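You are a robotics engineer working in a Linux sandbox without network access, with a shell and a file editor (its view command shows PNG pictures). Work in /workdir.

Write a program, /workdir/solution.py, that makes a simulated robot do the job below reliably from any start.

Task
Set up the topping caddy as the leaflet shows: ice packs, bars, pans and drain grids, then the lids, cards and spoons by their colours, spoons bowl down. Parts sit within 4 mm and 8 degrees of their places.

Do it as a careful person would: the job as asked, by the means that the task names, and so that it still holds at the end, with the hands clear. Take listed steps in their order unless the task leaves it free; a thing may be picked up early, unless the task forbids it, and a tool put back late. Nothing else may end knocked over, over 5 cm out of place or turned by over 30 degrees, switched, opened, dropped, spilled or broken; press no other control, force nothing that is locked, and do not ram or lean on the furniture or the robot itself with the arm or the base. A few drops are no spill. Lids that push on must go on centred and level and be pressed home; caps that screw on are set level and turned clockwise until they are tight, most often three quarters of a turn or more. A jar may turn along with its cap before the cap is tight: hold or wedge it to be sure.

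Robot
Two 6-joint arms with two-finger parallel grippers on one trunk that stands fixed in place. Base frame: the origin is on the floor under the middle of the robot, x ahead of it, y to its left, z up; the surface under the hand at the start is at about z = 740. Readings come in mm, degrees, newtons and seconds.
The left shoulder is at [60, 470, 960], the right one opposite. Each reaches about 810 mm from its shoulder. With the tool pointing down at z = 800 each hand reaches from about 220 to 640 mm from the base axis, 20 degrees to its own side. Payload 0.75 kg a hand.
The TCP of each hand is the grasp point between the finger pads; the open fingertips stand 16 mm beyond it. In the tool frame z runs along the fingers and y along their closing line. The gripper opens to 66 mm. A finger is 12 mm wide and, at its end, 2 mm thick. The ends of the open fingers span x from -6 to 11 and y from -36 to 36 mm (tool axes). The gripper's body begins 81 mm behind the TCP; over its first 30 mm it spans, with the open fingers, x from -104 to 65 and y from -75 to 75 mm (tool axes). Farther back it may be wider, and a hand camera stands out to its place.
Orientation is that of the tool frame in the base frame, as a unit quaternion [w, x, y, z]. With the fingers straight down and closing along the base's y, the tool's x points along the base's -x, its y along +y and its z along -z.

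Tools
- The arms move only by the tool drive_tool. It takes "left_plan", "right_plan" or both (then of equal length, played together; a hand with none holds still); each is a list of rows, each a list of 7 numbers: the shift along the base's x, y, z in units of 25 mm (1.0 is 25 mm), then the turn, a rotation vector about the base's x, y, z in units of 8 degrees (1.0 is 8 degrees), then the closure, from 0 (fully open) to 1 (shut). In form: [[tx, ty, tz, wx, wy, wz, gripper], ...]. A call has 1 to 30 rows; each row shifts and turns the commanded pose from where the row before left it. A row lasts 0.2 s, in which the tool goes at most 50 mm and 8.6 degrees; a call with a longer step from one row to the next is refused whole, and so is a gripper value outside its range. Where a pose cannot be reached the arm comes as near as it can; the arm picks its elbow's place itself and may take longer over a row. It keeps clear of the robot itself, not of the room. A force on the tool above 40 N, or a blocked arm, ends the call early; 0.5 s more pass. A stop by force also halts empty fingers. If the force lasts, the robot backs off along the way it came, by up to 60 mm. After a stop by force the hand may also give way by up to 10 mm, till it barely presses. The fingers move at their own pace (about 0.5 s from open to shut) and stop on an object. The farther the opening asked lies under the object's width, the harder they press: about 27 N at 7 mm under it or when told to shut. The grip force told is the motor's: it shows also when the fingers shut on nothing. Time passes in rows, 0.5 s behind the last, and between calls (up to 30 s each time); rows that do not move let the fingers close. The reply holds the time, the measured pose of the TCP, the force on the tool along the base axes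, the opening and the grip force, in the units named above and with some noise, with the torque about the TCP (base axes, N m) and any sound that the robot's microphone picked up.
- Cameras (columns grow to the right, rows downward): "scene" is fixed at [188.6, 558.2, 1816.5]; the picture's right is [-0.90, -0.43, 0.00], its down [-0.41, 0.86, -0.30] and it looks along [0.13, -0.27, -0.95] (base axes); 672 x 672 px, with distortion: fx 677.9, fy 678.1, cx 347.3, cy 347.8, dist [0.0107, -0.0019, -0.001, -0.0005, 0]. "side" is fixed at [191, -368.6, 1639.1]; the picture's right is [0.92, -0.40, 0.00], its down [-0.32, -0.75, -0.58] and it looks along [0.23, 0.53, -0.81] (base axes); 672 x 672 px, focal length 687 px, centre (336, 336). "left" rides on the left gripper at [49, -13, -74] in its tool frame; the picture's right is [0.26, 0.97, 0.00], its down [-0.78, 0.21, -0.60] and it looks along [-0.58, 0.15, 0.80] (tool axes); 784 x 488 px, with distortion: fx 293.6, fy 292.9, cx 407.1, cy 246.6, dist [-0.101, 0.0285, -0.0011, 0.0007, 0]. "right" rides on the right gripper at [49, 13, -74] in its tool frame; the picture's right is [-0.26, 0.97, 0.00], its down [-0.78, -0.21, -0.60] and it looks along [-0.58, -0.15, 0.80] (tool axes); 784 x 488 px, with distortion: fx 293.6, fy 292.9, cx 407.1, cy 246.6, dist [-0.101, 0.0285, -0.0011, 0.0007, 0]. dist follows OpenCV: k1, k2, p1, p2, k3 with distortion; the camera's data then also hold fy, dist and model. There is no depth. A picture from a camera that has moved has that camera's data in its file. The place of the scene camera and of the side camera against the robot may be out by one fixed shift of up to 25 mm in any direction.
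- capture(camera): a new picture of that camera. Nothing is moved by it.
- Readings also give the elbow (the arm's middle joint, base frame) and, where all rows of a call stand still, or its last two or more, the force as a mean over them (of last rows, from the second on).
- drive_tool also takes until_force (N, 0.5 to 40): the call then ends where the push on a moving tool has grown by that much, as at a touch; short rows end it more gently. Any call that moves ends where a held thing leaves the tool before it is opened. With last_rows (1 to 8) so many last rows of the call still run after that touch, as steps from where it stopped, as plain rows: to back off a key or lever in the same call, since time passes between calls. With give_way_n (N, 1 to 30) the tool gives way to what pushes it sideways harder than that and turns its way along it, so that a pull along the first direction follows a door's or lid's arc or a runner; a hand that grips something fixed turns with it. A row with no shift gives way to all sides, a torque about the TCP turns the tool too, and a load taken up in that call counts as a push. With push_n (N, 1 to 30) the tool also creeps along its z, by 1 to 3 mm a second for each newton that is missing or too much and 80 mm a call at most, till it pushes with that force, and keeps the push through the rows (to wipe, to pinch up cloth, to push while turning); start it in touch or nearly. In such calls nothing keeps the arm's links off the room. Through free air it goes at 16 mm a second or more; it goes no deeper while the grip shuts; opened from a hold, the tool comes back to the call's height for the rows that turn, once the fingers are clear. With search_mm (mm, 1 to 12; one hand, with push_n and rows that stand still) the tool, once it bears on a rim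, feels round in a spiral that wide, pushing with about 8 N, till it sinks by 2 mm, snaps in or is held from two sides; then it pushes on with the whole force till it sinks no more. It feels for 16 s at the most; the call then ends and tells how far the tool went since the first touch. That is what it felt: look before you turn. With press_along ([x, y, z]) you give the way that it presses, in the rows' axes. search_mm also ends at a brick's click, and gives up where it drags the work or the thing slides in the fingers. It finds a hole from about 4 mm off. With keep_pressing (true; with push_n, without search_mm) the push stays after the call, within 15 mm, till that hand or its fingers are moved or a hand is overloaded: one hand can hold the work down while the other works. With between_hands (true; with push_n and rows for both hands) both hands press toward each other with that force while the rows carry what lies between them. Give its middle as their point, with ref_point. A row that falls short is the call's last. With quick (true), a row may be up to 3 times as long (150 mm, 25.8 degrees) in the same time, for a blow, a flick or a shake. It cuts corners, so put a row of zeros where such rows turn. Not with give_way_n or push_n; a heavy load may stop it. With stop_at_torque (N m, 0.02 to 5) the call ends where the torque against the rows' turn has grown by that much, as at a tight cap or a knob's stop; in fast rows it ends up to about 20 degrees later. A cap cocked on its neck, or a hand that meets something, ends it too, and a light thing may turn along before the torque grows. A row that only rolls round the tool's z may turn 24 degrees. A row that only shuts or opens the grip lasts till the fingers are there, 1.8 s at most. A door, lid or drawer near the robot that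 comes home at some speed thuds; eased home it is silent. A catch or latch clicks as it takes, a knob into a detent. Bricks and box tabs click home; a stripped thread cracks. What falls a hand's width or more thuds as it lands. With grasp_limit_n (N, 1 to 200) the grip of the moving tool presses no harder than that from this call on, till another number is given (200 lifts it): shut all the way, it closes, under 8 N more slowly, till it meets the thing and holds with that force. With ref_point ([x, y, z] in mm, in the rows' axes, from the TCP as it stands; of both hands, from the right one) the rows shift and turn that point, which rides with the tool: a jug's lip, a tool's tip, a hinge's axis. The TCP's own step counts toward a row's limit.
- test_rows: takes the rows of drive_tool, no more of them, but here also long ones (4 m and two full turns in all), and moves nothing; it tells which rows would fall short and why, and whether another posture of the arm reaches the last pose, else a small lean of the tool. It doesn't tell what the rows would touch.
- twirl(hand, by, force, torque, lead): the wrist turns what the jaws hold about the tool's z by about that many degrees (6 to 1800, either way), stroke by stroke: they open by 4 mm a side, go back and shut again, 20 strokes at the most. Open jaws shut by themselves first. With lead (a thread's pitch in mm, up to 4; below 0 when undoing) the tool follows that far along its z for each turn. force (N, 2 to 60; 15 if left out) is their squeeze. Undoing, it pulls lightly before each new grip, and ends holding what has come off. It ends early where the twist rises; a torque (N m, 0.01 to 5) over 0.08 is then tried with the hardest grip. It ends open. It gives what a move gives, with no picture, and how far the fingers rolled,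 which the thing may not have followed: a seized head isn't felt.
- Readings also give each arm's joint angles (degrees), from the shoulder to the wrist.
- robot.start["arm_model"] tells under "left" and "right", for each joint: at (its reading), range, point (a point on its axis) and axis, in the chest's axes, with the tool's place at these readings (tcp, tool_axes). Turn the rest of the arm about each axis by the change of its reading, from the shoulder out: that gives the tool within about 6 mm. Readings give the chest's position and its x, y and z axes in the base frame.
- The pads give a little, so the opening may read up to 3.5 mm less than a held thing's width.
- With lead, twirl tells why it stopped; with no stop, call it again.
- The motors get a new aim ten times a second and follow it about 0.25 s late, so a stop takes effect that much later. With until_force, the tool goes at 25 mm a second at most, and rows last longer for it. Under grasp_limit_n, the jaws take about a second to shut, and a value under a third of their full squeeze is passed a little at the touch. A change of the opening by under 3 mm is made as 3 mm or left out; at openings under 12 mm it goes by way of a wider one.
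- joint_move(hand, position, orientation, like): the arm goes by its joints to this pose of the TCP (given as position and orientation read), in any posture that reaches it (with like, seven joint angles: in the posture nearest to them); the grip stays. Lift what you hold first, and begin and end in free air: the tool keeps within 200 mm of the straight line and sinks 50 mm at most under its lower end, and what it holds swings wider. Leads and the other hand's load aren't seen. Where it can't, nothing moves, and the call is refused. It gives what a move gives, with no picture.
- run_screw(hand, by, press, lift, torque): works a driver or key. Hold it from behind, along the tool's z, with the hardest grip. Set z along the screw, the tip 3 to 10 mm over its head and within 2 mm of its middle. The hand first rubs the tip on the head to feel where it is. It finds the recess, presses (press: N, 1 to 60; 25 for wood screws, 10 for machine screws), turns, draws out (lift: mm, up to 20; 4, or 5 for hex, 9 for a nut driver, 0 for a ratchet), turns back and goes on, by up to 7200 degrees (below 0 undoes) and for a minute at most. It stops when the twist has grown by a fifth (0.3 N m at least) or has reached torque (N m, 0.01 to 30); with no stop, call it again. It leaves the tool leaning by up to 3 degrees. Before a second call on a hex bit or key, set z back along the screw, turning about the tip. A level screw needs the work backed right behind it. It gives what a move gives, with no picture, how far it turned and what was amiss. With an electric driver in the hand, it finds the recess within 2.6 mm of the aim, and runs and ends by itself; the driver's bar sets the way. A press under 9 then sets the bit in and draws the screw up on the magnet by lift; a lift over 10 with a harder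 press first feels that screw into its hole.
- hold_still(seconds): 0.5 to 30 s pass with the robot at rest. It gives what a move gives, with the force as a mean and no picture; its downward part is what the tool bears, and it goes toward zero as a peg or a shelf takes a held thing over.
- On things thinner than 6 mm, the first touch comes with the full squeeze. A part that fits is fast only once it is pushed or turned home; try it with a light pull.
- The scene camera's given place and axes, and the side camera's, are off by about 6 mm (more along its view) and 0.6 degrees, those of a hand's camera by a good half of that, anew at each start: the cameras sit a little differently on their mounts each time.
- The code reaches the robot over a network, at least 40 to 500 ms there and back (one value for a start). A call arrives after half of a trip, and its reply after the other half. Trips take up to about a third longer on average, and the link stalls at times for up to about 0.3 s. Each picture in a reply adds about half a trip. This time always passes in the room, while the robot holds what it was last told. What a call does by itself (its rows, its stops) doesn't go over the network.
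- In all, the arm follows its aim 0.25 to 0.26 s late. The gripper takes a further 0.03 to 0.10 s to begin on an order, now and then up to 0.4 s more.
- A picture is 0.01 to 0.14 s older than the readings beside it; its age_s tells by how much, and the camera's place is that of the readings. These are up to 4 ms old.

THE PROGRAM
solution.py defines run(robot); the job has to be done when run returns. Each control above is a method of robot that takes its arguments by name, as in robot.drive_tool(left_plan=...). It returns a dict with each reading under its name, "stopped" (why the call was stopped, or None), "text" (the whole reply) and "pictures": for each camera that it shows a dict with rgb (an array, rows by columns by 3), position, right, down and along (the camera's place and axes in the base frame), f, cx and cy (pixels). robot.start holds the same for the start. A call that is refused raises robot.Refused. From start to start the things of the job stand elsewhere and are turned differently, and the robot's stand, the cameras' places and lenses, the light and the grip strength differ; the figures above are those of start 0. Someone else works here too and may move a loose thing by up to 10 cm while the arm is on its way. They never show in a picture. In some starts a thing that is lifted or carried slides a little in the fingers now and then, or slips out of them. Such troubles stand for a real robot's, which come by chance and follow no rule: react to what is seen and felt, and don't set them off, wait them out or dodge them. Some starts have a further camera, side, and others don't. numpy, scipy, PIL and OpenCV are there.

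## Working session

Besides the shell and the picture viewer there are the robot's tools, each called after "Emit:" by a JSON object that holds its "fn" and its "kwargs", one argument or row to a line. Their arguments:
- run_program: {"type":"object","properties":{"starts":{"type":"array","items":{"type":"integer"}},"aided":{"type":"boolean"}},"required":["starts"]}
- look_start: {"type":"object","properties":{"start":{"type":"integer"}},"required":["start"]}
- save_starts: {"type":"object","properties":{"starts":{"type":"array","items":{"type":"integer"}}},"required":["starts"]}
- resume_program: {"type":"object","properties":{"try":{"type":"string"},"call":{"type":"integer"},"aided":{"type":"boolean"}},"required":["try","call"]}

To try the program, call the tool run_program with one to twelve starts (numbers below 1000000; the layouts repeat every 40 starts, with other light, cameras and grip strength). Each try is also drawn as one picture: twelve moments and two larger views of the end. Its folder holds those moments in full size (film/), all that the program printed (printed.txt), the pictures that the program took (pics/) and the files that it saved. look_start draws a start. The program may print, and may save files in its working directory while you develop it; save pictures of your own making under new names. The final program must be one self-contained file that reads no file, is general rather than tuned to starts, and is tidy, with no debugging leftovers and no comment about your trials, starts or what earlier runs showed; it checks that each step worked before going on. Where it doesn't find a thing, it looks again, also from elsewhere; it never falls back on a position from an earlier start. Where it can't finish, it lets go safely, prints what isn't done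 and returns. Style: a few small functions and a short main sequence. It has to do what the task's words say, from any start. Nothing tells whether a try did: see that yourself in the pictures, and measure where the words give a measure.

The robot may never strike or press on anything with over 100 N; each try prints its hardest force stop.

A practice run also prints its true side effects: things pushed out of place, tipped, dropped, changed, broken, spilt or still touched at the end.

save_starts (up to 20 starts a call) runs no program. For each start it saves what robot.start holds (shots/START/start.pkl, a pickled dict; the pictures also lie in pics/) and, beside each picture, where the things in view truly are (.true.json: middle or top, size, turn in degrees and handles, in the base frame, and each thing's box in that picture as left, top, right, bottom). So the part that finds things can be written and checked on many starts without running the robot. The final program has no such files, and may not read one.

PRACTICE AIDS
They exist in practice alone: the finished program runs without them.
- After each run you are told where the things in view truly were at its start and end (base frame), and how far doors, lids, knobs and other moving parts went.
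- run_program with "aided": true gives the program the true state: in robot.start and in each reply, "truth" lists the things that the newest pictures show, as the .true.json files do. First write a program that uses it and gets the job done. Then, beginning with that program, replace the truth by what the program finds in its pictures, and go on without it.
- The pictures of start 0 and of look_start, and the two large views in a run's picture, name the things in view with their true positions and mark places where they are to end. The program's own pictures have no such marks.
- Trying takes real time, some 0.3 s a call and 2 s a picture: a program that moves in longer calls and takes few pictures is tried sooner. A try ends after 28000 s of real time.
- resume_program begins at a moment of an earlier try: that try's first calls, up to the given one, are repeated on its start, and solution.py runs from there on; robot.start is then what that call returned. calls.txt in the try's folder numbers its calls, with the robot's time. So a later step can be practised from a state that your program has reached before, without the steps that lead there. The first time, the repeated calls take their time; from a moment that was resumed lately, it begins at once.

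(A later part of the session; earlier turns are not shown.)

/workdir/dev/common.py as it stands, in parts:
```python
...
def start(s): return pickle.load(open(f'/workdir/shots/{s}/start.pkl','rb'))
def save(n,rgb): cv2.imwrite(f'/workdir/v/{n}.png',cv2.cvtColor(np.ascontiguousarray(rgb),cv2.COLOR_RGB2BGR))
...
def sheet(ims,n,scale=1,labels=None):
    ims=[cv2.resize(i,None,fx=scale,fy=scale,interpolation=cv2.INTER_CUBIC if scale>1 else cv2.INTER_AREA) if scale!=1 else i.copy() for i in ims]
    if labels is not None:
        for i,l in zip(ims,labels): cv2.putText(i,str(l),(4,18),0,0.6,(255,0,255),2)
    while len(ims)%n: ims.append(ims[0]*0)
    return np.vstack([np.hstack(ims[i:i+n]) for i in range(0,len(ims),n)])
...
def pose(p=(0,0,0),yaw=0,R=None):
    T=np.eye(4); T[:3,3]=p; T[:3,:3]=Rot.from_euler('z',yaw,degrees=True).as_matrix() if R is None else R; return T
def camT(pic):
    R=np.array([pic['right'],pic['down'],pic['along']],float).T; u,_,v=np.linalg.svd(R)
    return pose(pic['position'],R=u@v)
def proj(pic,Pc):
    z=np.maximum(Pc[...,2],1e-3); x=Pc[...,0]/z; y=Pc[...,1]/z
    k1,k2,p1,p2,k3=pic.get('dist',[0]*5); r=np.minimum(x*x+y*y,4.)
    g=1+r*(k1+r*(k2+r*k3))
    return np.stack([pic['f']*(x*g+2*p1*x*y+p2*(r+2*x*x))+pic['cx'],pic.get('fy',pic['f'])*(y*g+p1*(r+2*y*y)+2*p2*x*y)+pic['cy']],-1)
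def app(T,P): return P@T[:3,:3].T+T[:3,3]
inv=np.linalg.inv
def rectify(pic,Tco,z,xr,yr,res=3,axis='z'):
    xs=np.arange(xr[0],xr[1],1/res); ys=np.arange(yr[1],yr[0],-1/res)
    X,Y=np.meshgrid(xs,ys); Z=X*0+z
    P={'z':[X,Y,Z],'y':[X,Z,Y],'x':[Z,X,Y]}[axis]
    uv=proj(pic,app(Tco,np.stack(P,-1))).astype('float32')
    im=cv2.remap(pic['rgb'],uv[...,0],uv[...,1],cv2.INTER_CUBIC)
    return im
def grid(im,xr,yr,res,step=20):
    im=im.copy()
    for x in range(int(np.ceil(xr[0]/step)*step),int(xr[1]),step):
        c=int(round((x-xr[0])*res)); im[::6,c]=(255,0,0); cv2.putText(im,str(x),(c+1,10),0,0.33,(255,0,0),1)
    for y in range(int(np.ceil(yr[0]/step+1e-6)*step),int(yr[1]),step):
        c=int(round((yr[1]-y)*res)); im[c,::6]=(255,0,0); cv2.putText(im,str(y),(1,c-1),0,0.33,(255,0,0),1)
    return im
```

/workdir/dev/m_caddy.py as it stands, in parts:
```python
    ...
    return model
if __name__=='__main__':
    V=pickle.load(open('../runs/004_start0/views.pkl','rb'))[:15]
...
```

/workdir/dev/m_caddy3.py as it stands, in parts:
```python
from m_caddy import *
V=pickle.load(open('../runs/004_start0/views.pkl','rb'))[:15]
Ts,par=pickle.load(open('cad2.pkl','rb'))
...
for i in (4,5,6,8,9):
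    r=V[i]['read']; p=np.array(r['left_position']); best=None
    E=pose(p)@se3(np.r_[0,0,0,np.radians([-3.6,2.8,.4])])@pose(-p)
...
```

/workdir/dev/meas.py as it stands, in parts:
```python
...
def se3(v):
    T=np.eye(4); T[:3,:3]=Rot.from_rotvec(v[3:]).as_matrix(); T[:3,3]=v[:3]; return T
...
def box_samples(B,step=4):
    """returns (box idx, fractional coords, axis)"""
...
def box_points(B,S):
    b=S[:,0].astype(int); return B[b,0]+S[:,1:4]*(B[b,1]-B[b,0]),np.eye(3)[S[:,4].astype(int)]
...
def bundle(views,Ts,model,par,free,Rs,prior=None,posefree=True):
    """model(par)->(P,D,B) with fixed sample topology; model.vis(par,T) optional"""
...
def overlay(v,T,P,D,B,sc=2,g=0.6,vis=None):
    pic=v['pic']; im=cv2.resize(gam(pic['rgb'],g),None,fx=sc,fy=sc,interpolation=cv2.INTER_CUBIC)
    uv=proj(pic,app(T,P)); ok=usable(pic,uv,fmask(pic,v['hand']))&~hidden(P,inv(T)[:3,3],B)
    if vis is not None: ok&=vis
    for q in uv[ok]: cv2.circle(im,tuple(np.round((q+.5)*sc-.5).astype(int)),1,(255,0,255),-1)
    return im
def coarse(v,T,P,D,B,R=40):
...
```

```bash
cd /workdir/dev; cat > m_parts.py <<'E'
from meas import *
import sys
V=pickle.load(open('../runs/004_start0/views.pkl','rb'))
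def rrect(a,b,r,z,n=(12,20,3)):
    P=[];D=[]
    for k,(sx,sy) in enumerate(((1,1),(-1,1),(-1,-1),(1,-1))):
        t=(k+(np.arange(n[2])+.5)/n[2])*np.pi/2
        P+=[[sx*(a-r)+r*np.cos(u),sy*(b-r)+r*np.sin(u),z] for u in t]; D+=[[-np.sin(u),np.cos(u),0] for u in t]
    for s in (-1,1):
        for f in np.linspace(-1,1,n[0]): P.append([f*(a-r),s*b,z]); D.append([-s,0,0])
        for f in np.linspace(-1,1,n[1]): P.append([s*a,f*(b-r),z]); D.append([0,s,0])
    return np.array(P,float),np.array(D,float)
def cat(*a): return np.vstack([x[0] for x in a]),np.vstack([x[1] for x in a])
def guess(v,O):
    h=v['hand']; p=np.array(v['read'][h+'_position'])
    w={'left':[0,5,0],'right':[0,0,0]}[h]
    return inv(pose(p+[0,0,3])@se3(np.r_[0,0,0,np.radians(w)])@pose(-p)@camT(v['pic']))@O
def boxmodel(fn,par,step=3):
    S=box_samples(np.array(fn(par),float),step)
    def m(p): B=np.array(fn(p),float); return (*box_points(B,S),B)
    return m
def show(idx,Ts,m,par,name='a',sc=2,half=(150,110)):
    ims=[]
    for i,T in zip(idx,Ts):
        P,D,B=m(par); im=overlay(V[i],T,P,D,B,sc,1.0); c=proj(V[i]['pic'],app(T,P.mean(0)))*sc
        ims.append(cv2.getRectSubPix(im,(half[0]*2*sc,half[1]*2*sc),(float(c[0]),float(c[1]))))
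    return ims
def rep(par): print({k:round(float(v),1) for k,v in par.items()})
if __name__=='__main__':
    out={}
    # lid
    par=dict(t=4,r=6,hx=5,hy=20,H=29)
    hb=lambda p:[[[-p['hx'],-p['hy'],p['t']],[p['hx'],p['hy'],p['H']]]]
    hm=boxmodel(hb,par)
    def lid(p): P,D,B=hm(p); return (*cat((P,D),rrect(35,57.5,p['r'],p['t'])),B)
    idx=[20,21,22,23,24,27]; W=[V[i] for i in idx]
    Ts=[coarse(v,guess(v,pose([493,566,744],-90)),*lid(par)) for v in W]
    Ts,_=bundle(W,Ts,lid,par,[],[10,6]); Ts,par=bundle(W,Ts,lid,par,['r','hx','hy','H'],[6,4,3]); rep(par)
    ims=show(idx,Ts,lid,par)[::2]; out['lid']=(idx,Ts)
    # pan
    par=dict(r=8,w=3,H=50)
    def pan(p): return (*cat(rrect(35,57.5,p['r'],50),rrect(35-p['w'],57.5-p['w'],p['r']-p['w'],50)),np.zeros((1,2,3)))
    idx=[15,16,17,18,19]; W=[V[i] for i in idx]
    Ts=[coarse(v,guess(v,pose([352,566,744],-90)),*pan(par)) for v in W]
    Ts,_=bundle(W,Ts,pan,par,[],[8,5]); Ts,par=bundle(W,Ts,pan,par,['r','w'],[4,3,2]); rep(par)
    ims+=show(idx,Ts,pan,par)[::2]; out['pan']=(idx,Ts)
    # grid
    par=dict(t=4,hx=12,hy=2,H=29)
    gm=boxmodel(lambda p:[[[-24.5,-46,0],[24.5,46,p['t']]],[[-p['hx'],-p['hy'],p['t']],[p['hx'],p['hy'],p['H']]]],par)
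    idx=[28,29,30,31]; W=[V[i] for i in idx]
    Ts=[coarse(v,guess(v,pose([357,-22,744],-90)),*gm(par)) for v in W]
    Ts,_=bundle(W,Ts,gm,par,[],[8,5]); Ts,par=bundle(W,Ts,gm,par,['t','hx','hy','H'],[4,3,2]); rep(par)
    ims+=show(idx,Ts,gm,par)[1:]; out['grid']=(idx,Ts)
    save('a',sheet(ims,3,0.85)); pickle.dump(out,open('parts.pkl','wb'))
E
python3 m_parts.py | grep -v "^R"
```

```text
{'t': 4.0, 'r': 7.5, 'hx': 5.6, 'hy': 19.2, 'H': 22.2}
{'r': 7.7, 'w': 2.7, 'H': 50.0}
{'t': -0.0, 'hx': 11.8, 'hy': 2.5, 'H': 20.7}
```

View /workdir/v/a.png

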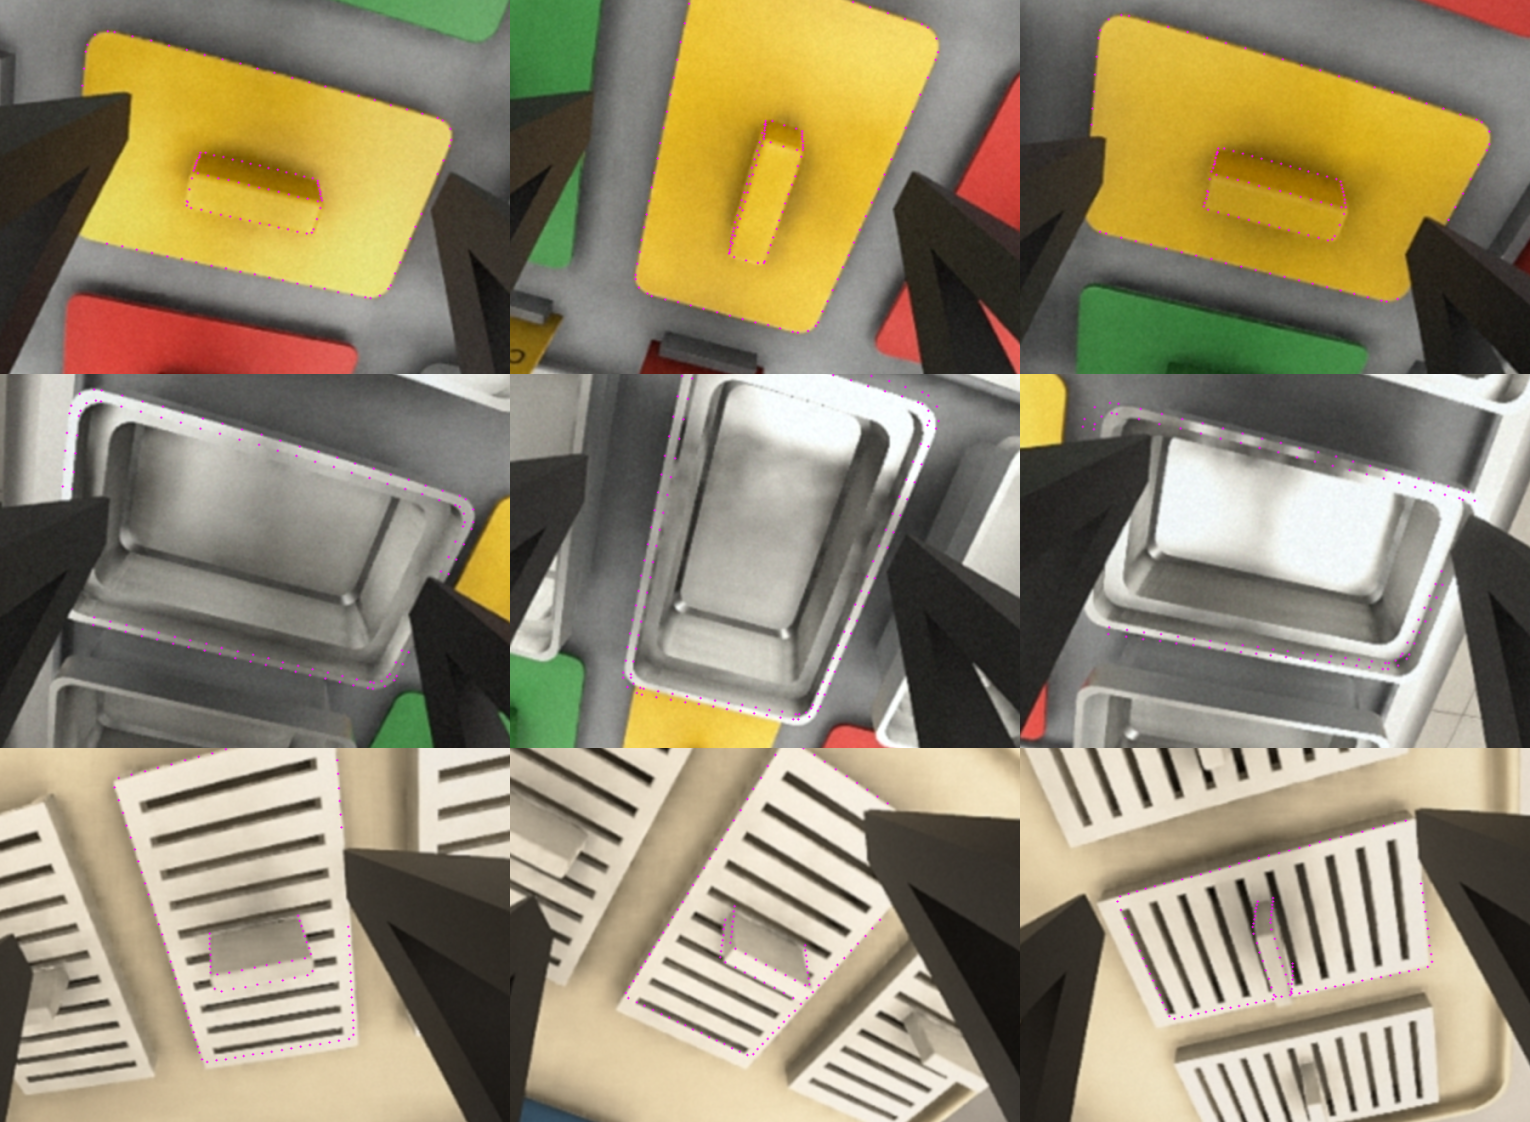

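```bash
cd /workdir/dev; cat > kin.py <<'E'
from meas import *
J=[0,1,3,4,5,6]
class Kin:
    def __init__(s,m,chest=(0,0,960)):
        s.q0=np.radians(m['at'])[J]; s.p=np.array(m['point'])[J]+chest; s.a=np.array(m['axis'])[J]; s.a/=np.linalg.norm(s.a,axis=1)[:,None]
        u,_,v=np.linalg.svd(np.array(m['tool_axes']).T); s.T0=pose(np.array(m['tcp'])+chest,R=u@v)
    def fk(s,q,full=False):
        T=np.eye(4); P=[];A=[]
        for i in range(6):
            P.append(app(T,s.p[i])); A.append(T[:3,:3]@s.a[i])
            R=Rot.from_rotvec(s.a[i]*(q[i]-s.q0[i])).as_matrix(); T=T@pose(s.p[i]-R@s.p[i],R=R)
        T=T@s.T0
        return (T,np.array(P),np.array(A)) if full else T
def toolT(r,h):
    q=r[h+'_orientation']; return pose(r[h+'_position'],R=Rot.from_quat([*q[1:],q[0]]).as_matrix())
def lg(T): return np.r_[T[:3,3],np.degrees(Rot.from_matrix(T[:3,:3]).as_rotvec())]
E
cat > t.py <<'E'
from kin import *
np.set_printoptions(suppress=True,linewidth=200,precision=2)
V=pickle.load(open('../runs/004_start0/views.pkl','rb'))[:15]
Ts,par=pickle.load(open('cad3.pkl','rb'))
K=Kin(start(0)['arm_model']['left'])
C=pose([416,248,740],-22)@pose([0,7,0])
Q=[np.radians(v['read']['left_joint angles'])[J] for v in V]
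print('fk vs read',np.abs([lg(inv(K.fk(q))@toolT(v['read'],'left')) for q,v in zip(Q,V)]).max(0))
M=[inv(toolT(v['read'],'left'))@camT(v['pic']) for v in V]; print('mount',lg(M[0]),np.std([lg(m) for m in M],0))
M=M[0]; sc=np.array([1,1,1,.01745,.01745,.01745])
def tau(q):
    T,P,A=K.fk(q,True); ms=[(0.8,(P[1]+P[2])/2,1),(0.8,(P[2]+P[4])/2,2),(0.9,P[5]+T[:3,:3]@[-10,0,0],5)]
    return np.array([sum(np.cross(c-P[i],[0,0,-9.81*m])@A[i] for m,c,l in ms if l>=i) for i in range(6)])/1000
for name,use in (('offs+mount',[1,1,0,0]),('+caddy',[1,1,1,0]),('+compl',[1,1,1,1])):
    def res(x):
        r=[]
        for q,T in zip(Q,Ts):
            cam=K.fk(q+np.radians(x[:6]+use[3]*x[18:24]*tau(q)))@M@se3(x[6:12]*sc); true=C@se3(use[2]*x[12:18]*sc)@inv(T)
            r.append(lg(inv(cam)@true)*[1,1,1,3,3,3])
        return np.r_[np.ravel(r),x[:6]/3,x[6:12]/[3,3,3,.4,.4,.4],x[12:18]/[5,5,5,.3,.3,.5],x[18:]/3]
    s=least_squares(res,np.zeros(24)); print(name,s.x.reshape(4,6),'rms',np.sqrt((s.fun[:90].reshape(-1,6)**2).mean(0))/[1,1,1,3,3,3],sep='\n')
print(s.fun[:90].reshape(-1,6)/[1,1,1,3,3,3])
E
python3 t.py
```

```text
fk vs read [0.48 0.58 0.46 0.13 0.12 0.09]
mount [ 48.18 -12.67 -74.65 -31.07 -24.    72.35] [0.35 0.35 0.16 0.05 0.05 0.05]
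offs+mount
[[-2.32 -0.18 -0.11  4.85  1.1  -4.08]
 [ 0.85 -0.88 -1.18 -0.14  0.15  0.19]
 [ 0.    0.    0.    0.    0.    0.  ]
 [ 0.    0.    0.    0.    0.    0.  ]]
rms
[0.43 0.28 0.27 0.1  0.13 0.1 ]
+caddy
[[-1.92 -0.1  -0.19  4.71  1.17 -3.54]
 [ 0.62 -0.69 -1.58 -0.12  0.09  0.14]
 [-0.56 -1.94  0.21  0.19  0.09  0.09]
 [ 0.    0.    0.    0.    0.    0.  ]]
rms
[0.25 0.25 0.26 0.1  0.09 0.08]
+compl
[[-1.92  0.01 -0.75  4.71  1.11 -3.54]
 [ 0.65 -0.46 -1.94 -0.14  0.09  0.14]
 [-0.04 -1.96  0.51  0.19  0.04  0.09]
 [-0.   -0.01  0.16 -0.57 -0.24  0.03]]
rms
[0.23 0.24 0.23 0.08 0.09 0.08]
[[ 0.26  0.38  0.11  0.1   0.12 -0.07]
 [-0.07 -0.03  0.17  0.05  0.01  0.01]
 [ 0.18  0.01 -0.24  0.05 -0.02 -0.  ]
 [-0.18 -0.46  0.06 -0.17  0.14  0.03]
 [-0.2  -0.35  0.22 -0.14  0.09  0.16]
 [-0.35  0.26 -0.11  0.07  0.01  0.05]
 [-0.02 -0.23  0.03  0.01 -0.14 -0.12]
 [ 0.42  0.12  0.1  -0.04  0.   -0.05]
 [-0.27 -0.14 -0.22 -0.1   0.12 -0.07]
 [ 0.37 -0.2  -0.2  -0.02 -0.1  -0.07]
 [ 0.22  0.23  0.07  0.02 -0.12 -0.  ]
 [ 0.01 -0.15 -0.48 -0.08 -0.11  0.15]
 [-0.24  0.28 -0.17  0.01  0.03  0.01]
 [-0.13  0.18  0.49  0.08  0.04  0.04]
 [ 0.08  0.06 -0.07  0.06  0.    0.03]]
```

```bash
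cd /workdir; cat > dev/exp_head.py <<'E'
import numpy as np, pickle, time
from scipy.spatial.transform import Rotation as Rot
def R_of(q): return Rot.from_quat([q[1],q[2],q[3],q[0]])
DOWN=Rot.from_matrix(np.diag([-1.,1,-1]))
def ori(yaw,lean=0,spin=0): return Rot.from_euler('z',yaw,degrees=True)*Rot.from_euler('y',-lean,degrees=True)*Rot.from_euler('z',spin,degrees=True)*DOWN
class Ex:
    def __init__(s,robot):
        s.r=robot; st=robot.start
        s.cmd={h:[np.array(st[h+'_position']),R_of(st[h+'_orientation'])] for h in ('left','right')}
        s.log=[]; s.views=[]; s.g={'left':0,'right':0}
    def rows(s,h,p,R,g=None,step=25,still=2):
        if g is not None: s.g[h]=g
        d=np.array(p,float)-s.cmd[h][0]; w=np.degrees((R*s.cmd[h][1].inv()).as_rotvec())
        n=min(int(max(np.linalg.norm(d)/step,np.linalg.norm(w)/7))+1,30-still)
        return [list(map(float,x)) for x in [[*(d/n/25),*(w/n/8),s.g[h]]]*n+[[0,0,0,0,0,0,s.g[h]]]*still]
    def go(s,h,p,R,g=None,step=25,still=2,tag='',**kw):
        r=s.r.drive_tool(**{h+'_plan':s.rows(h,p,R,g,step,still)},**kw)
        s.cmd[h]=[np.array(p,float),R]
        s.log.append(dict(hand=h,tag=tag,p=np.array(p,float),R=R.as_matrix(),read={k:v for k,v in r.items() if k not in('pictures',)}))
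        s.last=r; return r
    def snap(s,cam,tag=''):
        c=s.r.capture(camera=cam)
        s.views.append(dict(hand=cam,tag=tag,read={k:v for k,v in s.last.items() if k not in('pictures','text')},pic=c['pictures'][cam]))
    def done(s): pickle.dump((s.log,s.views,{k:v for k,v in s.r.start.items() if k!='pictures'}),open('exp.pkl','wb'))
E
cat dev/exp_head.py > solution.py; cat >> solution.py <<'E'
def run(robot):
    e=Ex(robot); rng=np.random.default_rng(0)
    e.go('right',[300,-300,1050],DOWN)
    for c,R in (([450,250,900],ori(-30,0)),([600,150,860],ori(-30,30)),([330,500,900],ori(0,0,60))):
        c=np.array(c,float); e.go('left',c,R,tag='to')
        for k in range(3): e.go('left',c,R,tag='hold')
        for ax in range(3):
            for d in list(range(2,21,2))+list(range(18,-1,-2)):
                e.go('left',c+np.eye(3)[ax]*d,R,tag='ramp%d'%ax)
        for k in range(20):
            e.go('left',c+rng.uniform(-20,20,3),Rot.from_rotvec(rng.uniform(-.08,.08,3))*R,tag='rand')
    e.go('left',[500,300,900],DOWN)
    for d in (560,580,590,595,600,603,606,610):
        t=robot.test_rows(left_plan=[[(60+d-500)/25,170/25,(800-900)/25,0,0,0,0]]); print(d,t['text'][:150])
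    e.go('left',[350,300,950],ori(-90,60))
    for sp in (0,90,180):
        e.go('right',[330,-20,930],ori(90,90,0)*Rot.from_euler('z',sp-90,degrees=True),g=0); e.snap('left','grip'); e.snap('scene','grip'); e.snap('side','grip')
    e.go('right',[330,-20,930],ori(90,90,0),g=1); e.snap('left','grip'); e.snap('scene','grip'); e.snap('side','grip')
    e.go('left',[330,120,930],ori(-90,90),g=1)
    for y in (60,40,30,20,15,10,5,0,-10,-20):
        t=robot.test_rows(left_plan=e.rows('left',[330,y,930],ori(-90,90))[:8]); print(y,t['text'][:200])
    e.done()
E
```

```text
(no output)
```

Emit:
{"fn": "run_program", "kwargs": {
  "starts": [0]
}}

```text
start 0: the program ran to its end; ended at 340 s after 290 calls; force stops 0; side effects: none; picture: runs/005_start0/film.png
truly, at the start (base frame, mm): topping caddy middle [416.0, 248.0, 775.0], turned -22.0 degrees; ice pack middle [512.0, 42.0, 754.0], turned -93.0 degrees; pan bar middle [362.0, -138.0, 756.0], turned -90.0 degrees; ice pack middle [512.0, -36.0, 754.0], turned -87.0 degrees; pan bar middle [362.0, -174.0, 756.0], turned -90.0 degrees; topping pan middle [352.0, 660.0, 769.0], turned -90.0 degrees; drain grid middle [357.0, 44.0, 758.0], turned -90.0 degrees; yellow pan lid middle [493.0, 566.0, 758.0], turned -90.0 degrees; cheese card middle [584.0, 479.0, 764.0], turned -90.0 degrees; yellow topping spoon middle [530.0, -134.0, 753.0], turned 90.0 degrees; topping pan middle [352.0, 566.0, 769.0], turned -90.0 degrees; drain grid middle [357.0, -22.0, 758.0], turned -90.0 degrees; green pan lid middle [494.0, 472.0, 758.0], turned -90.0 degrees; chives card middle [583.0, 655.0, 764.0], turned -90.0 degrees; green topping spoon middle [530.0, -172.0, 753.0], turned 90.0 degrees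; topping pan middle [353.0, 472.0, 769.0], turned -90.0 degrees
truly, at the end (base frame, mm): topping caddy middle [416.0, 248.0, 775.0], turned -22.0 degrees; ice pack middle [512.0, 42.0, 754.0], turned -93.0 degrees; pan bar middle [362.0, -138.0, 756.0], turned -90.0 degrees; ice pack middle [512.0, -36.0, 754.0], turned -87.0 degrees; pan bar middle [362.0, -174.0, 756.0], turned -90.0 degrees; topping pan middle [352.0, 660.0, 769.0], turned -90.0 degrees; drain grid middle [357.0, 44.0, 758.0], turned -90.0 degrees; yellow pan lid middle [493.0, 566.0, 758.0], turned -90.0 degrees; cheese card middle [584.0, 479.0, 764.0], turned -90.0 degrees; yellow topping spoon middle [530.0, -134.0, 753.0], turned 90.0 degrees; topping pan middle [352.0, 566.0, 769.0], turned -90.0 degrees; drain grid middle [357.0, -22.0, 758.0], turned -90.0 degrees; green pan lid middle [494.0, 472.0, 758.0], turned -90.0 degrees; chives card middle [583.0, 655.0, 764.0], turned -90.0 degrees; green topping spoon middle [530.0, -172.0, 753.0], turned 90.0 degrees; topping pan middle [353.0, 472.0, 769.0], turned -90.0 degrees
560 every row is in reach
580 every row is in reach
590 every row is in reach
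595 every row is in reach
600 every row is in reach
603 every row is in reach
606 every row is in reach
610 left hand would fall short: row 1 (row 1: joint 2 at its end (1 is at the shoulder); short by 7.0 mm and 0.0 degrees; no clear posture reaches the las
60 every row is in reach
40 every row is in reach
30 every row is in reach
20 every row is in reach
15 every row is in reach
10 every row is in reach
5 every row is in reach
0 every row is in reach
-10 every row is in reach
-20 every row is in reach
```

```bash
cd /workdir/dev; cat >> kin.py <<'E'
def ik_num(K,T,q):
    q=q.copy()
    for _ in range(12):
        F,P,A=K.fk(q,True); e=np.r_[T[:3,3]-F[:3,3],200*Rot.from_matrix(T[:3,:3]@F[:3,:3].T).as_rotvec()]
        Jm=np.vstack([np.cross(A,F[:3,3]-P).T,200*A.T]); q+=np.linalg.solve(Jm.T@Jm+1e-3*np.eye(6),Jm.T@e)
    return q
np.set_printoptions(suppress=True,linewidth=200,precision=2)
E
cat > t.py <<'E'
from kin import *
import matplotlib
E
python3 t.py 2>&1 | tail -1; cat >> common.py <<'E'
def plot(series,name,w=1400,h=150,labels=None):
    rows=[]
    cols=[(220,0,0),(0,140,0),(0,0,220),(200,140,0),(0,160,160),(160,0,160)]
    for k,S in enumerate(series):
        S=np.atleast_2d(np.array(S,float)); im=np.full((h,w,3),255,'uint8'); lo,hi=np.nanmin(S),np.nanmax(S); hi+=1e-9
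        Y=lambda v:(h-6-(v-lo)/(hi-lo)*(h-12))
        if lo<0<hi: im[int(Y(0))]=200
        for s,c in zip(S,cols):
            pts=np.c_[np.linspace(60,w-5,len(s)),Y(s)].astype(np.int32); cv2.polylines(im,[pts],False,c,1,cv2.LINE_AA)
            for p in pts: cv2.circle(im,tuple(p),1,c,-1)
        cv2.putText(im,'%.2f'%hi,(0,12),0,.4,(0,0,0)); cv2.putText(im,'%.2f'%lo,(0,h-4),0,.4,(0,0,0)); im[-1]=0
        if labels: cv2.putText(im,labels[k],(0,h//2),0,.5,(0,0,0))
        rows.append(im)
    save(name,np.vstack(rows))
E
cat > t.py <<'E'
from kin import *
log,views,st=pickle.load(open('../runs/005_start0/exp.pkl','rb'))
K=Kin(st['arm_model']['left'])
L=[l for l in log if l['hand']=='left'][:168]
q=np.array([ik_num(K,toolT(l['read'],'left'),np.radians(l['read']['left_joint angles'])[J]) for l in L])
qc=np.array([ik_num(K,pose(l['p'],R=l['R']),x) for l,x in zip(L,q)])
q=np.degrees(q);qc=np.degrees(qc)
for a,b in((0,84),(84,168)):
    m=qc[a].copy(); q[a:b]-=m; qc[a:b]-=m
plot([[qc[:,j],q[:,j]] for j in range(6)]+[np.array([np.array(l['read']['left_position'])-l['p'] for l in L]).T],'a',h=170,labels=['j1','j2','j3','j4','j5','j6','xyz'])
E
python3 t.py
```

```text
ModuleNotFoundError: No module named 'matplotlib'
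```

View /workdir/v/a.png

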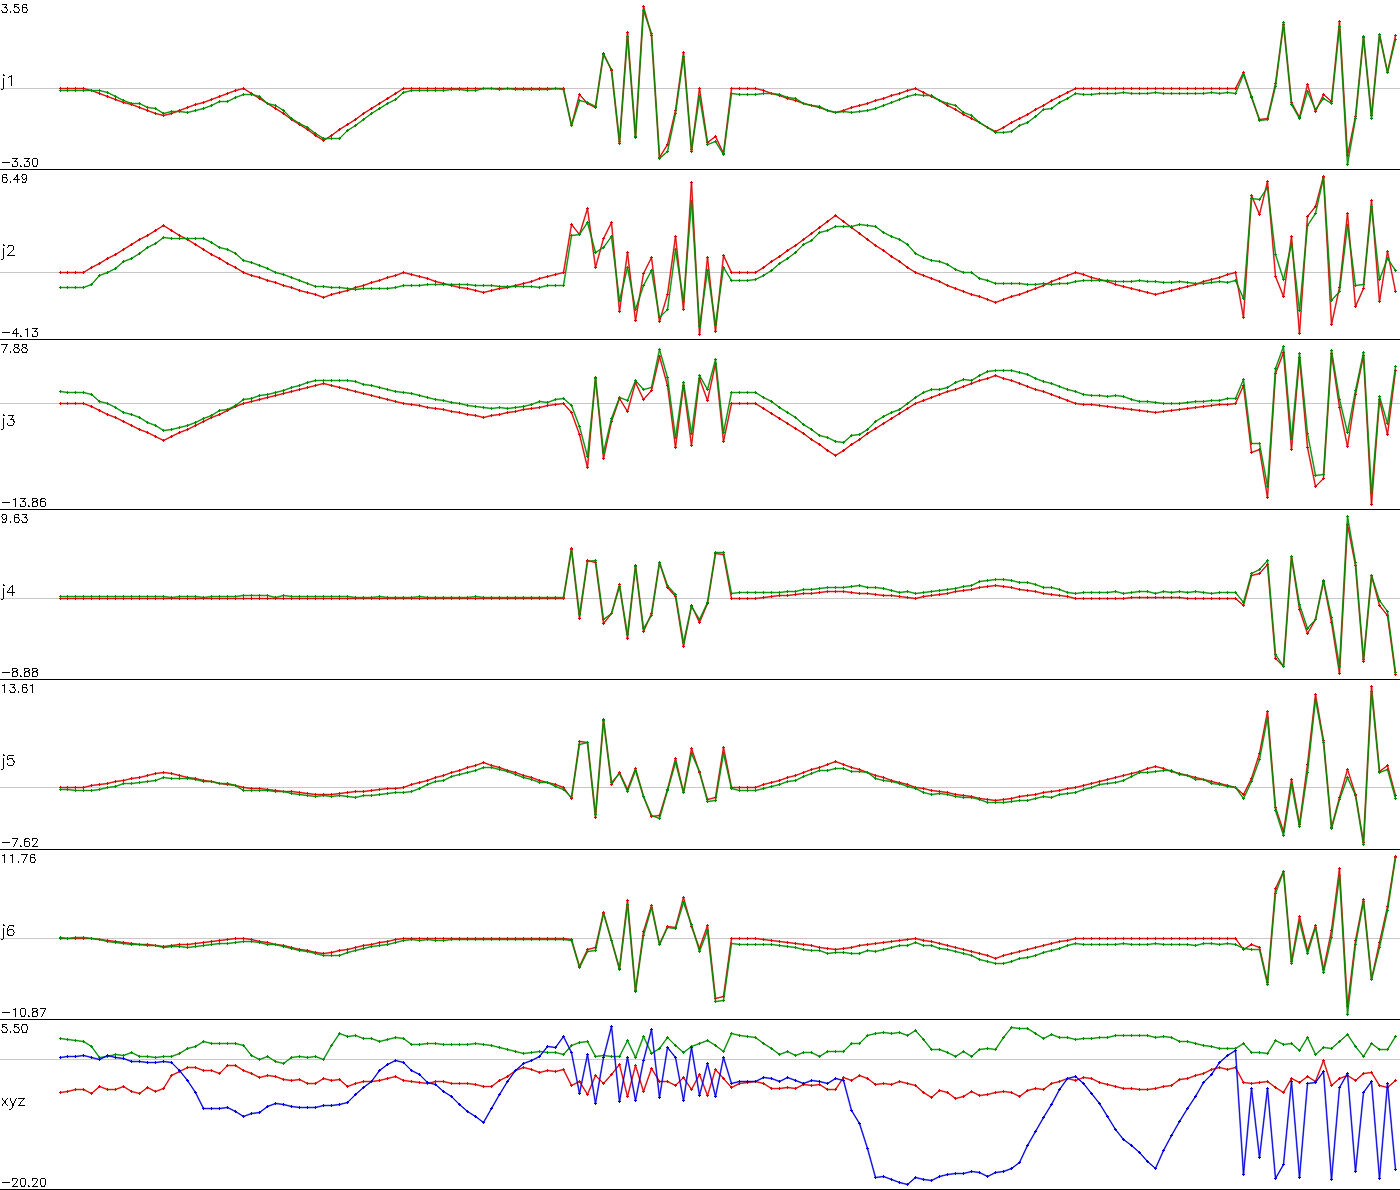

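```bash
cd /workdir/dev; cat > t.py <<'E'
from kin import *
log,views,st=pickle.load(open('../runs/005_start0/exp.pkl','rb'))
K=Kin(st['arm_model']['left'])
L=[l for l in log if l['hand']=='left'][:252]
q=np.array([ik_num(K,toolT(l['read'],'left'),np.radians(l['read']['left_joint angles'])[J]) for l in L])
qc=np.array([ik_num(K,pose(l['p'],R=l['R']),x) for l,x in zip(L,q)])
q=np.degrees(q);qc=np.degrees(qc); e=q-qc; d=np.diff(q,axis=0,prepend=q[:1]); tag=np.array([l['tag'][:3] for l in L])
for a in (0,84,168):
  print('q',q[a])
  for t,th in(('ram',.12),('ran',1)):
    s=''
    for j in range(6):
        k=(np.arange(252)//84==a//84)&(tag==t); u=e[k&(d[:,j]>th),j]; v=e[k&(d[:,j]<-th),j]
        s+=' | up %.2f±%.2f dn %.2f±%.2f'%(u.mean(),u.std(),v.mean(),v.std()) if len(u) and len(v) else ' | -'
    print(t,s)
print(np.array([l['read']['left_position'] for l in L[:4]+L[84:88]]))
print(np.array([l['read']['left_mean force'] for l in L[150:160]]))
print([(v['hand']) for v in views])
ims=[gam(views[i]['pic']['rgb'],.5) for i in (0,3,6,9)]
save('a',sheet(ims,2,0.9))
def crop(v,r=110):
    p=v['pic']; c=proj(p,app(inv(camT(p)),np.array([330,-90,930.]))); return cv2.getRectSubPix(gam(p['rgb'],.5),(2*r,2*r),tuple(map(float,c)))
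save('b',sheet([crop(views[i]) for i in (1,4,7,2,5,8)],3,2.2))
E
python3 t.py
```

```text
q [29.31 21.59 91.33  0.18 67.31 -0.6 ]
ram  | up -0.24±0.03 dn 0.08±0.04 | up -0.90±0.09 dn 0.75±0.11 | up 0.50±0.16 dn 1.37±0.13 | up 0.26±0.00 dn 0.10±0.01 | up -0.65±0.11 dn -0.26±0.17 | up -0.43±0.05 dn -0.12±0.06
ran  | up -0.18±0.10 dn 0.02±0.06 | up -0.92±0.15 dn 0.60±0.22 | up 0.39±0.27 dn 1.31±0.24 | up -0.04±0.12 dn 0.39±0.10 | up -0.38±0.24 dn 0.06±0.23 | up -0.42±0.22 dn -0.06±0.23
q [30.53 42.22 69.61 -0.01 39.    0.3 ]
ram  | up -0.27±0.05 dn 0.02±0.04 | up -0.52±0.10 dn 1.31±0.09 | up 0.83±0.17 dn 1.47±0.15 | up 0.61±0.11 dn 0.65±0.12 | up -0.55±0.14 dn -0.28±0.16 | up -0.87±0.13 dn -0.69±0.13
ran  | up -0.11±0.11 dn -0.12±0.14 | up -0.43±0.21 dn 1.43±0.14 | up 0.58±0.15 dn 1.52±0.23 | up 0.30±0.36 dn 0.42±0.19 | up -0.77±0.24 dn -0.32±0.11 | up -0.56±0.30 dn -0.45±0.31
q [ -5.89  -7.6  130.31  -0.63  57.44  54.15]
ram  | up -0.03±0.11 dn 0.47±0.06 | up -1.17±0.09 dn -0.12±0.06 | up -0.35±0.09 dn 0.39±0.11 | up -0.57±0.06 dn -0.70±0.00 | up 0.73±0.10 dn 1.11±0.21 | up 0.28±0.13 dn 0.69±0.11
ran  | up 0.21±0.18 dn 0.53±0.11 | up -1.09±0.21 dn -0.08±0.22 | up -0.19±0.14 dn 0.54±0.20 | up -0.92±0.20 dn -0.57±0.15 | up 0.47±0.19 dn 0.94±0.10 | up 0.55±0.25 dn 0.96±0.32
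[[444.6 253.4 900.4]
 [444.9 253.3 900.5]
 [445.1 253.1 900.5]
 [445.2 253.  900.7]
 [595.5 154.2 856.2]
 [596.2 153.9 856.5]
 [596.3 153.8 856.5]
 [596.4 153.7 856.5]]
[[ 0.98 -0.52 -1.53]
 [-6.24  3.35  0.24]
 [ 6.09 -3.39 -1.99]
 [ 5.72 -3.67 -1.61]
 [-5.18  2.94  0.63]
 [ 6.62 -3.29 -1.99]
 [-5.33  3.66  0.4 ]
 [-6.25  3.72  0.19]
 [-1.48  0.82  1.3 ]
 [ 5.87 -3.15 -2.08]]
['left', 'scene', 'side', 'left', 'scene', 'side', 'left', 'scene', 'side', 'left', 'scene', 'side']
```

View /workdir/v/a.png

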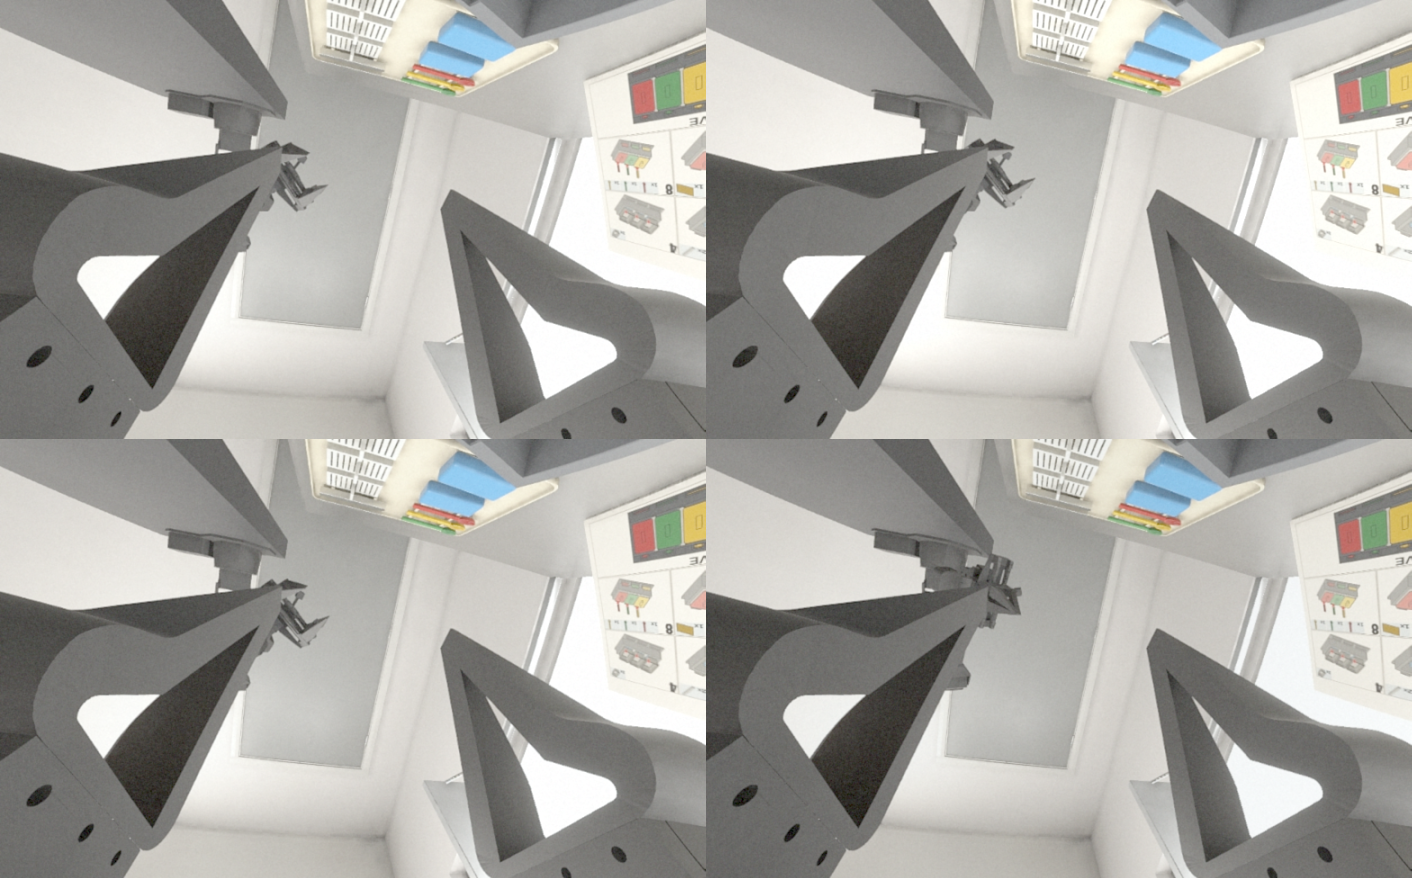

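View /workdir/v/b.png

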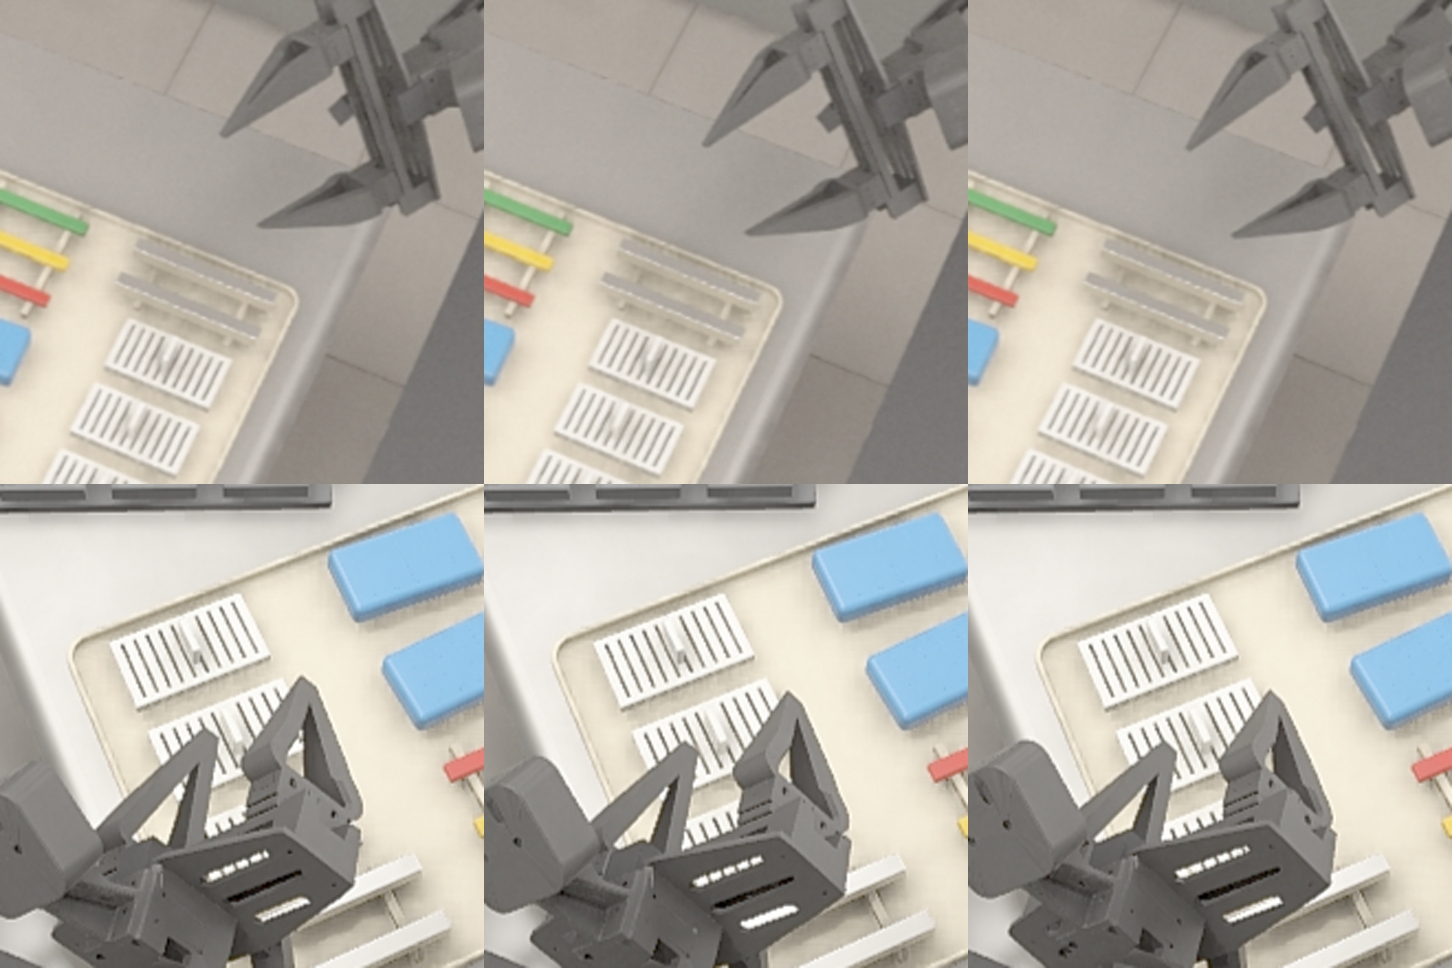

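```bash
cd /workdir/dev; cat > t.py <<'E'
from kin import *
log,views,st=pickle.load(open('../runs/005_start0/exp.pkl','rb'))
for l in log[-6:]:
    r=l['read']; h=l['hand']; print(h,l['p'],r[h+'_position'],r[h+'_joint angles'],r['stopped'],r['time_s'],[x for x in r['text'].split('\n') if not x.startswith(('left_','right_','chest','time'))])
E
python3 t.py
```

```text
left [350. 300. 950.] [348.8, 299.7, 953.8] [-0.7, 2.4, 0.0, 130.7, 66.7, 71.3, -129.0] None 326.6 ["left joints allow a turn about the tool's z of: [40.0, -300.0]"]
right [330. -20. 930.] [319.5, -112.5, 974.2] [55.5, 0.1, 0.0, 140.8, -174.3, 35.7, 125.3] None 330.8 ['right hand out of reach, approached as far as the arm can: row 18 (row 18: joint 4 at its end (1 is at the shoulder); short by 5.0 mm and 3.0 degrees)', "right joints allow a turn about the tool's z of: [50.0, -300.0]"]
right [330. -20. 930.] [318.3, -114.8, 964.5] [55.4, 0.1, 0.0, 140.7, -174.2, 32.6, 128.7] None 332.0 ['right hand out of reach, approached as far as the arm can: row 1 (row 1: joint 4 at its end (1 is at the shoulder); short by 1.0 mm and 4.0 degrees)', "right joints allow a turn about the tool's z of: [40.0, -300.0]"]
right [330. -20. 930.] [317.0, -113.2, 964.0] [55.5, -0.6, 0.0, 139.7, -174.0, 28.7, 130.0] None 333.1 ['right hand out of reach, approached as far as the arm can: row 1 (row 1: joint 4 at its end (1 is at the shoulder); short by 2.0 mm and 4.0 degrees)', "right joints allow a turn about the tool's z of: [40.0, -300.0]"]
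right [330. -20. 930.] [315.3, -111.0, 973.3] [57.0, 23.6, 0.0, 142.2, -174.6, 91.2, 89.4] None 335.9 ['right hand out of reach, approached as far as the arm can: row 9 (row 9: joint 4 at its end (1 is at the shoulder); short by 2.0 mm and 7.0 degrees)', "right joints allow a turn about the tool's z of: [80.0, -260.0]"]
left [330. 120. 930.] [327.9, 121.3, 931.1] [29.0, 25.7, 0.0, 129.9, 116.5, 78.6, -157.8] None 338.9 ["left joints allow a turn about the tool's z of: [10.0, -330.0]"]
```

```bash
cd /workdir/dev; cat > t.py <<'E'
from kin import *
V=pickle.load(open('../runs/004_start0/views.pkl','rb'))
print([(v['hand'],v['read'][v['hand']+'_finger_gap']) for v in V[42:]])
ims=[]
for i,s in ((42,-1),(42,1),(44,-1),(43,1)):
    v=V[i]; h=v['hand']; Tct=inv(camT(v['pic']))@toolT(v['read'],h); g=v['read'][h+'_finger_gap']/2
    im=rectify(v['pic'],Tct,s*g,(-50,45),(-75,25),4,'y'); ims.append(grid(gam(im,.5),(-50,45),(-75,25),4,10))
a=sheet(ims,4)
b=sheet([gam(V[i]['pic']['rgb'],.5) for i in (46,50)],2); b=cv2.resize(b,(a.shape[1],int(b.shape[0]*a.shape[1]/b.shape[1])))
save('a',np.vstack([a,b]))
E
python3 t.py
```

```text
[('left', 66.0), ('right', 66.0), ('left', 49.9), ('right', 49.9), ('left', 33.1), ('right', 33.1), ('left', 17.0), ('right', 16.1), ('left', 0.0), ('right', 0.0)]
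```

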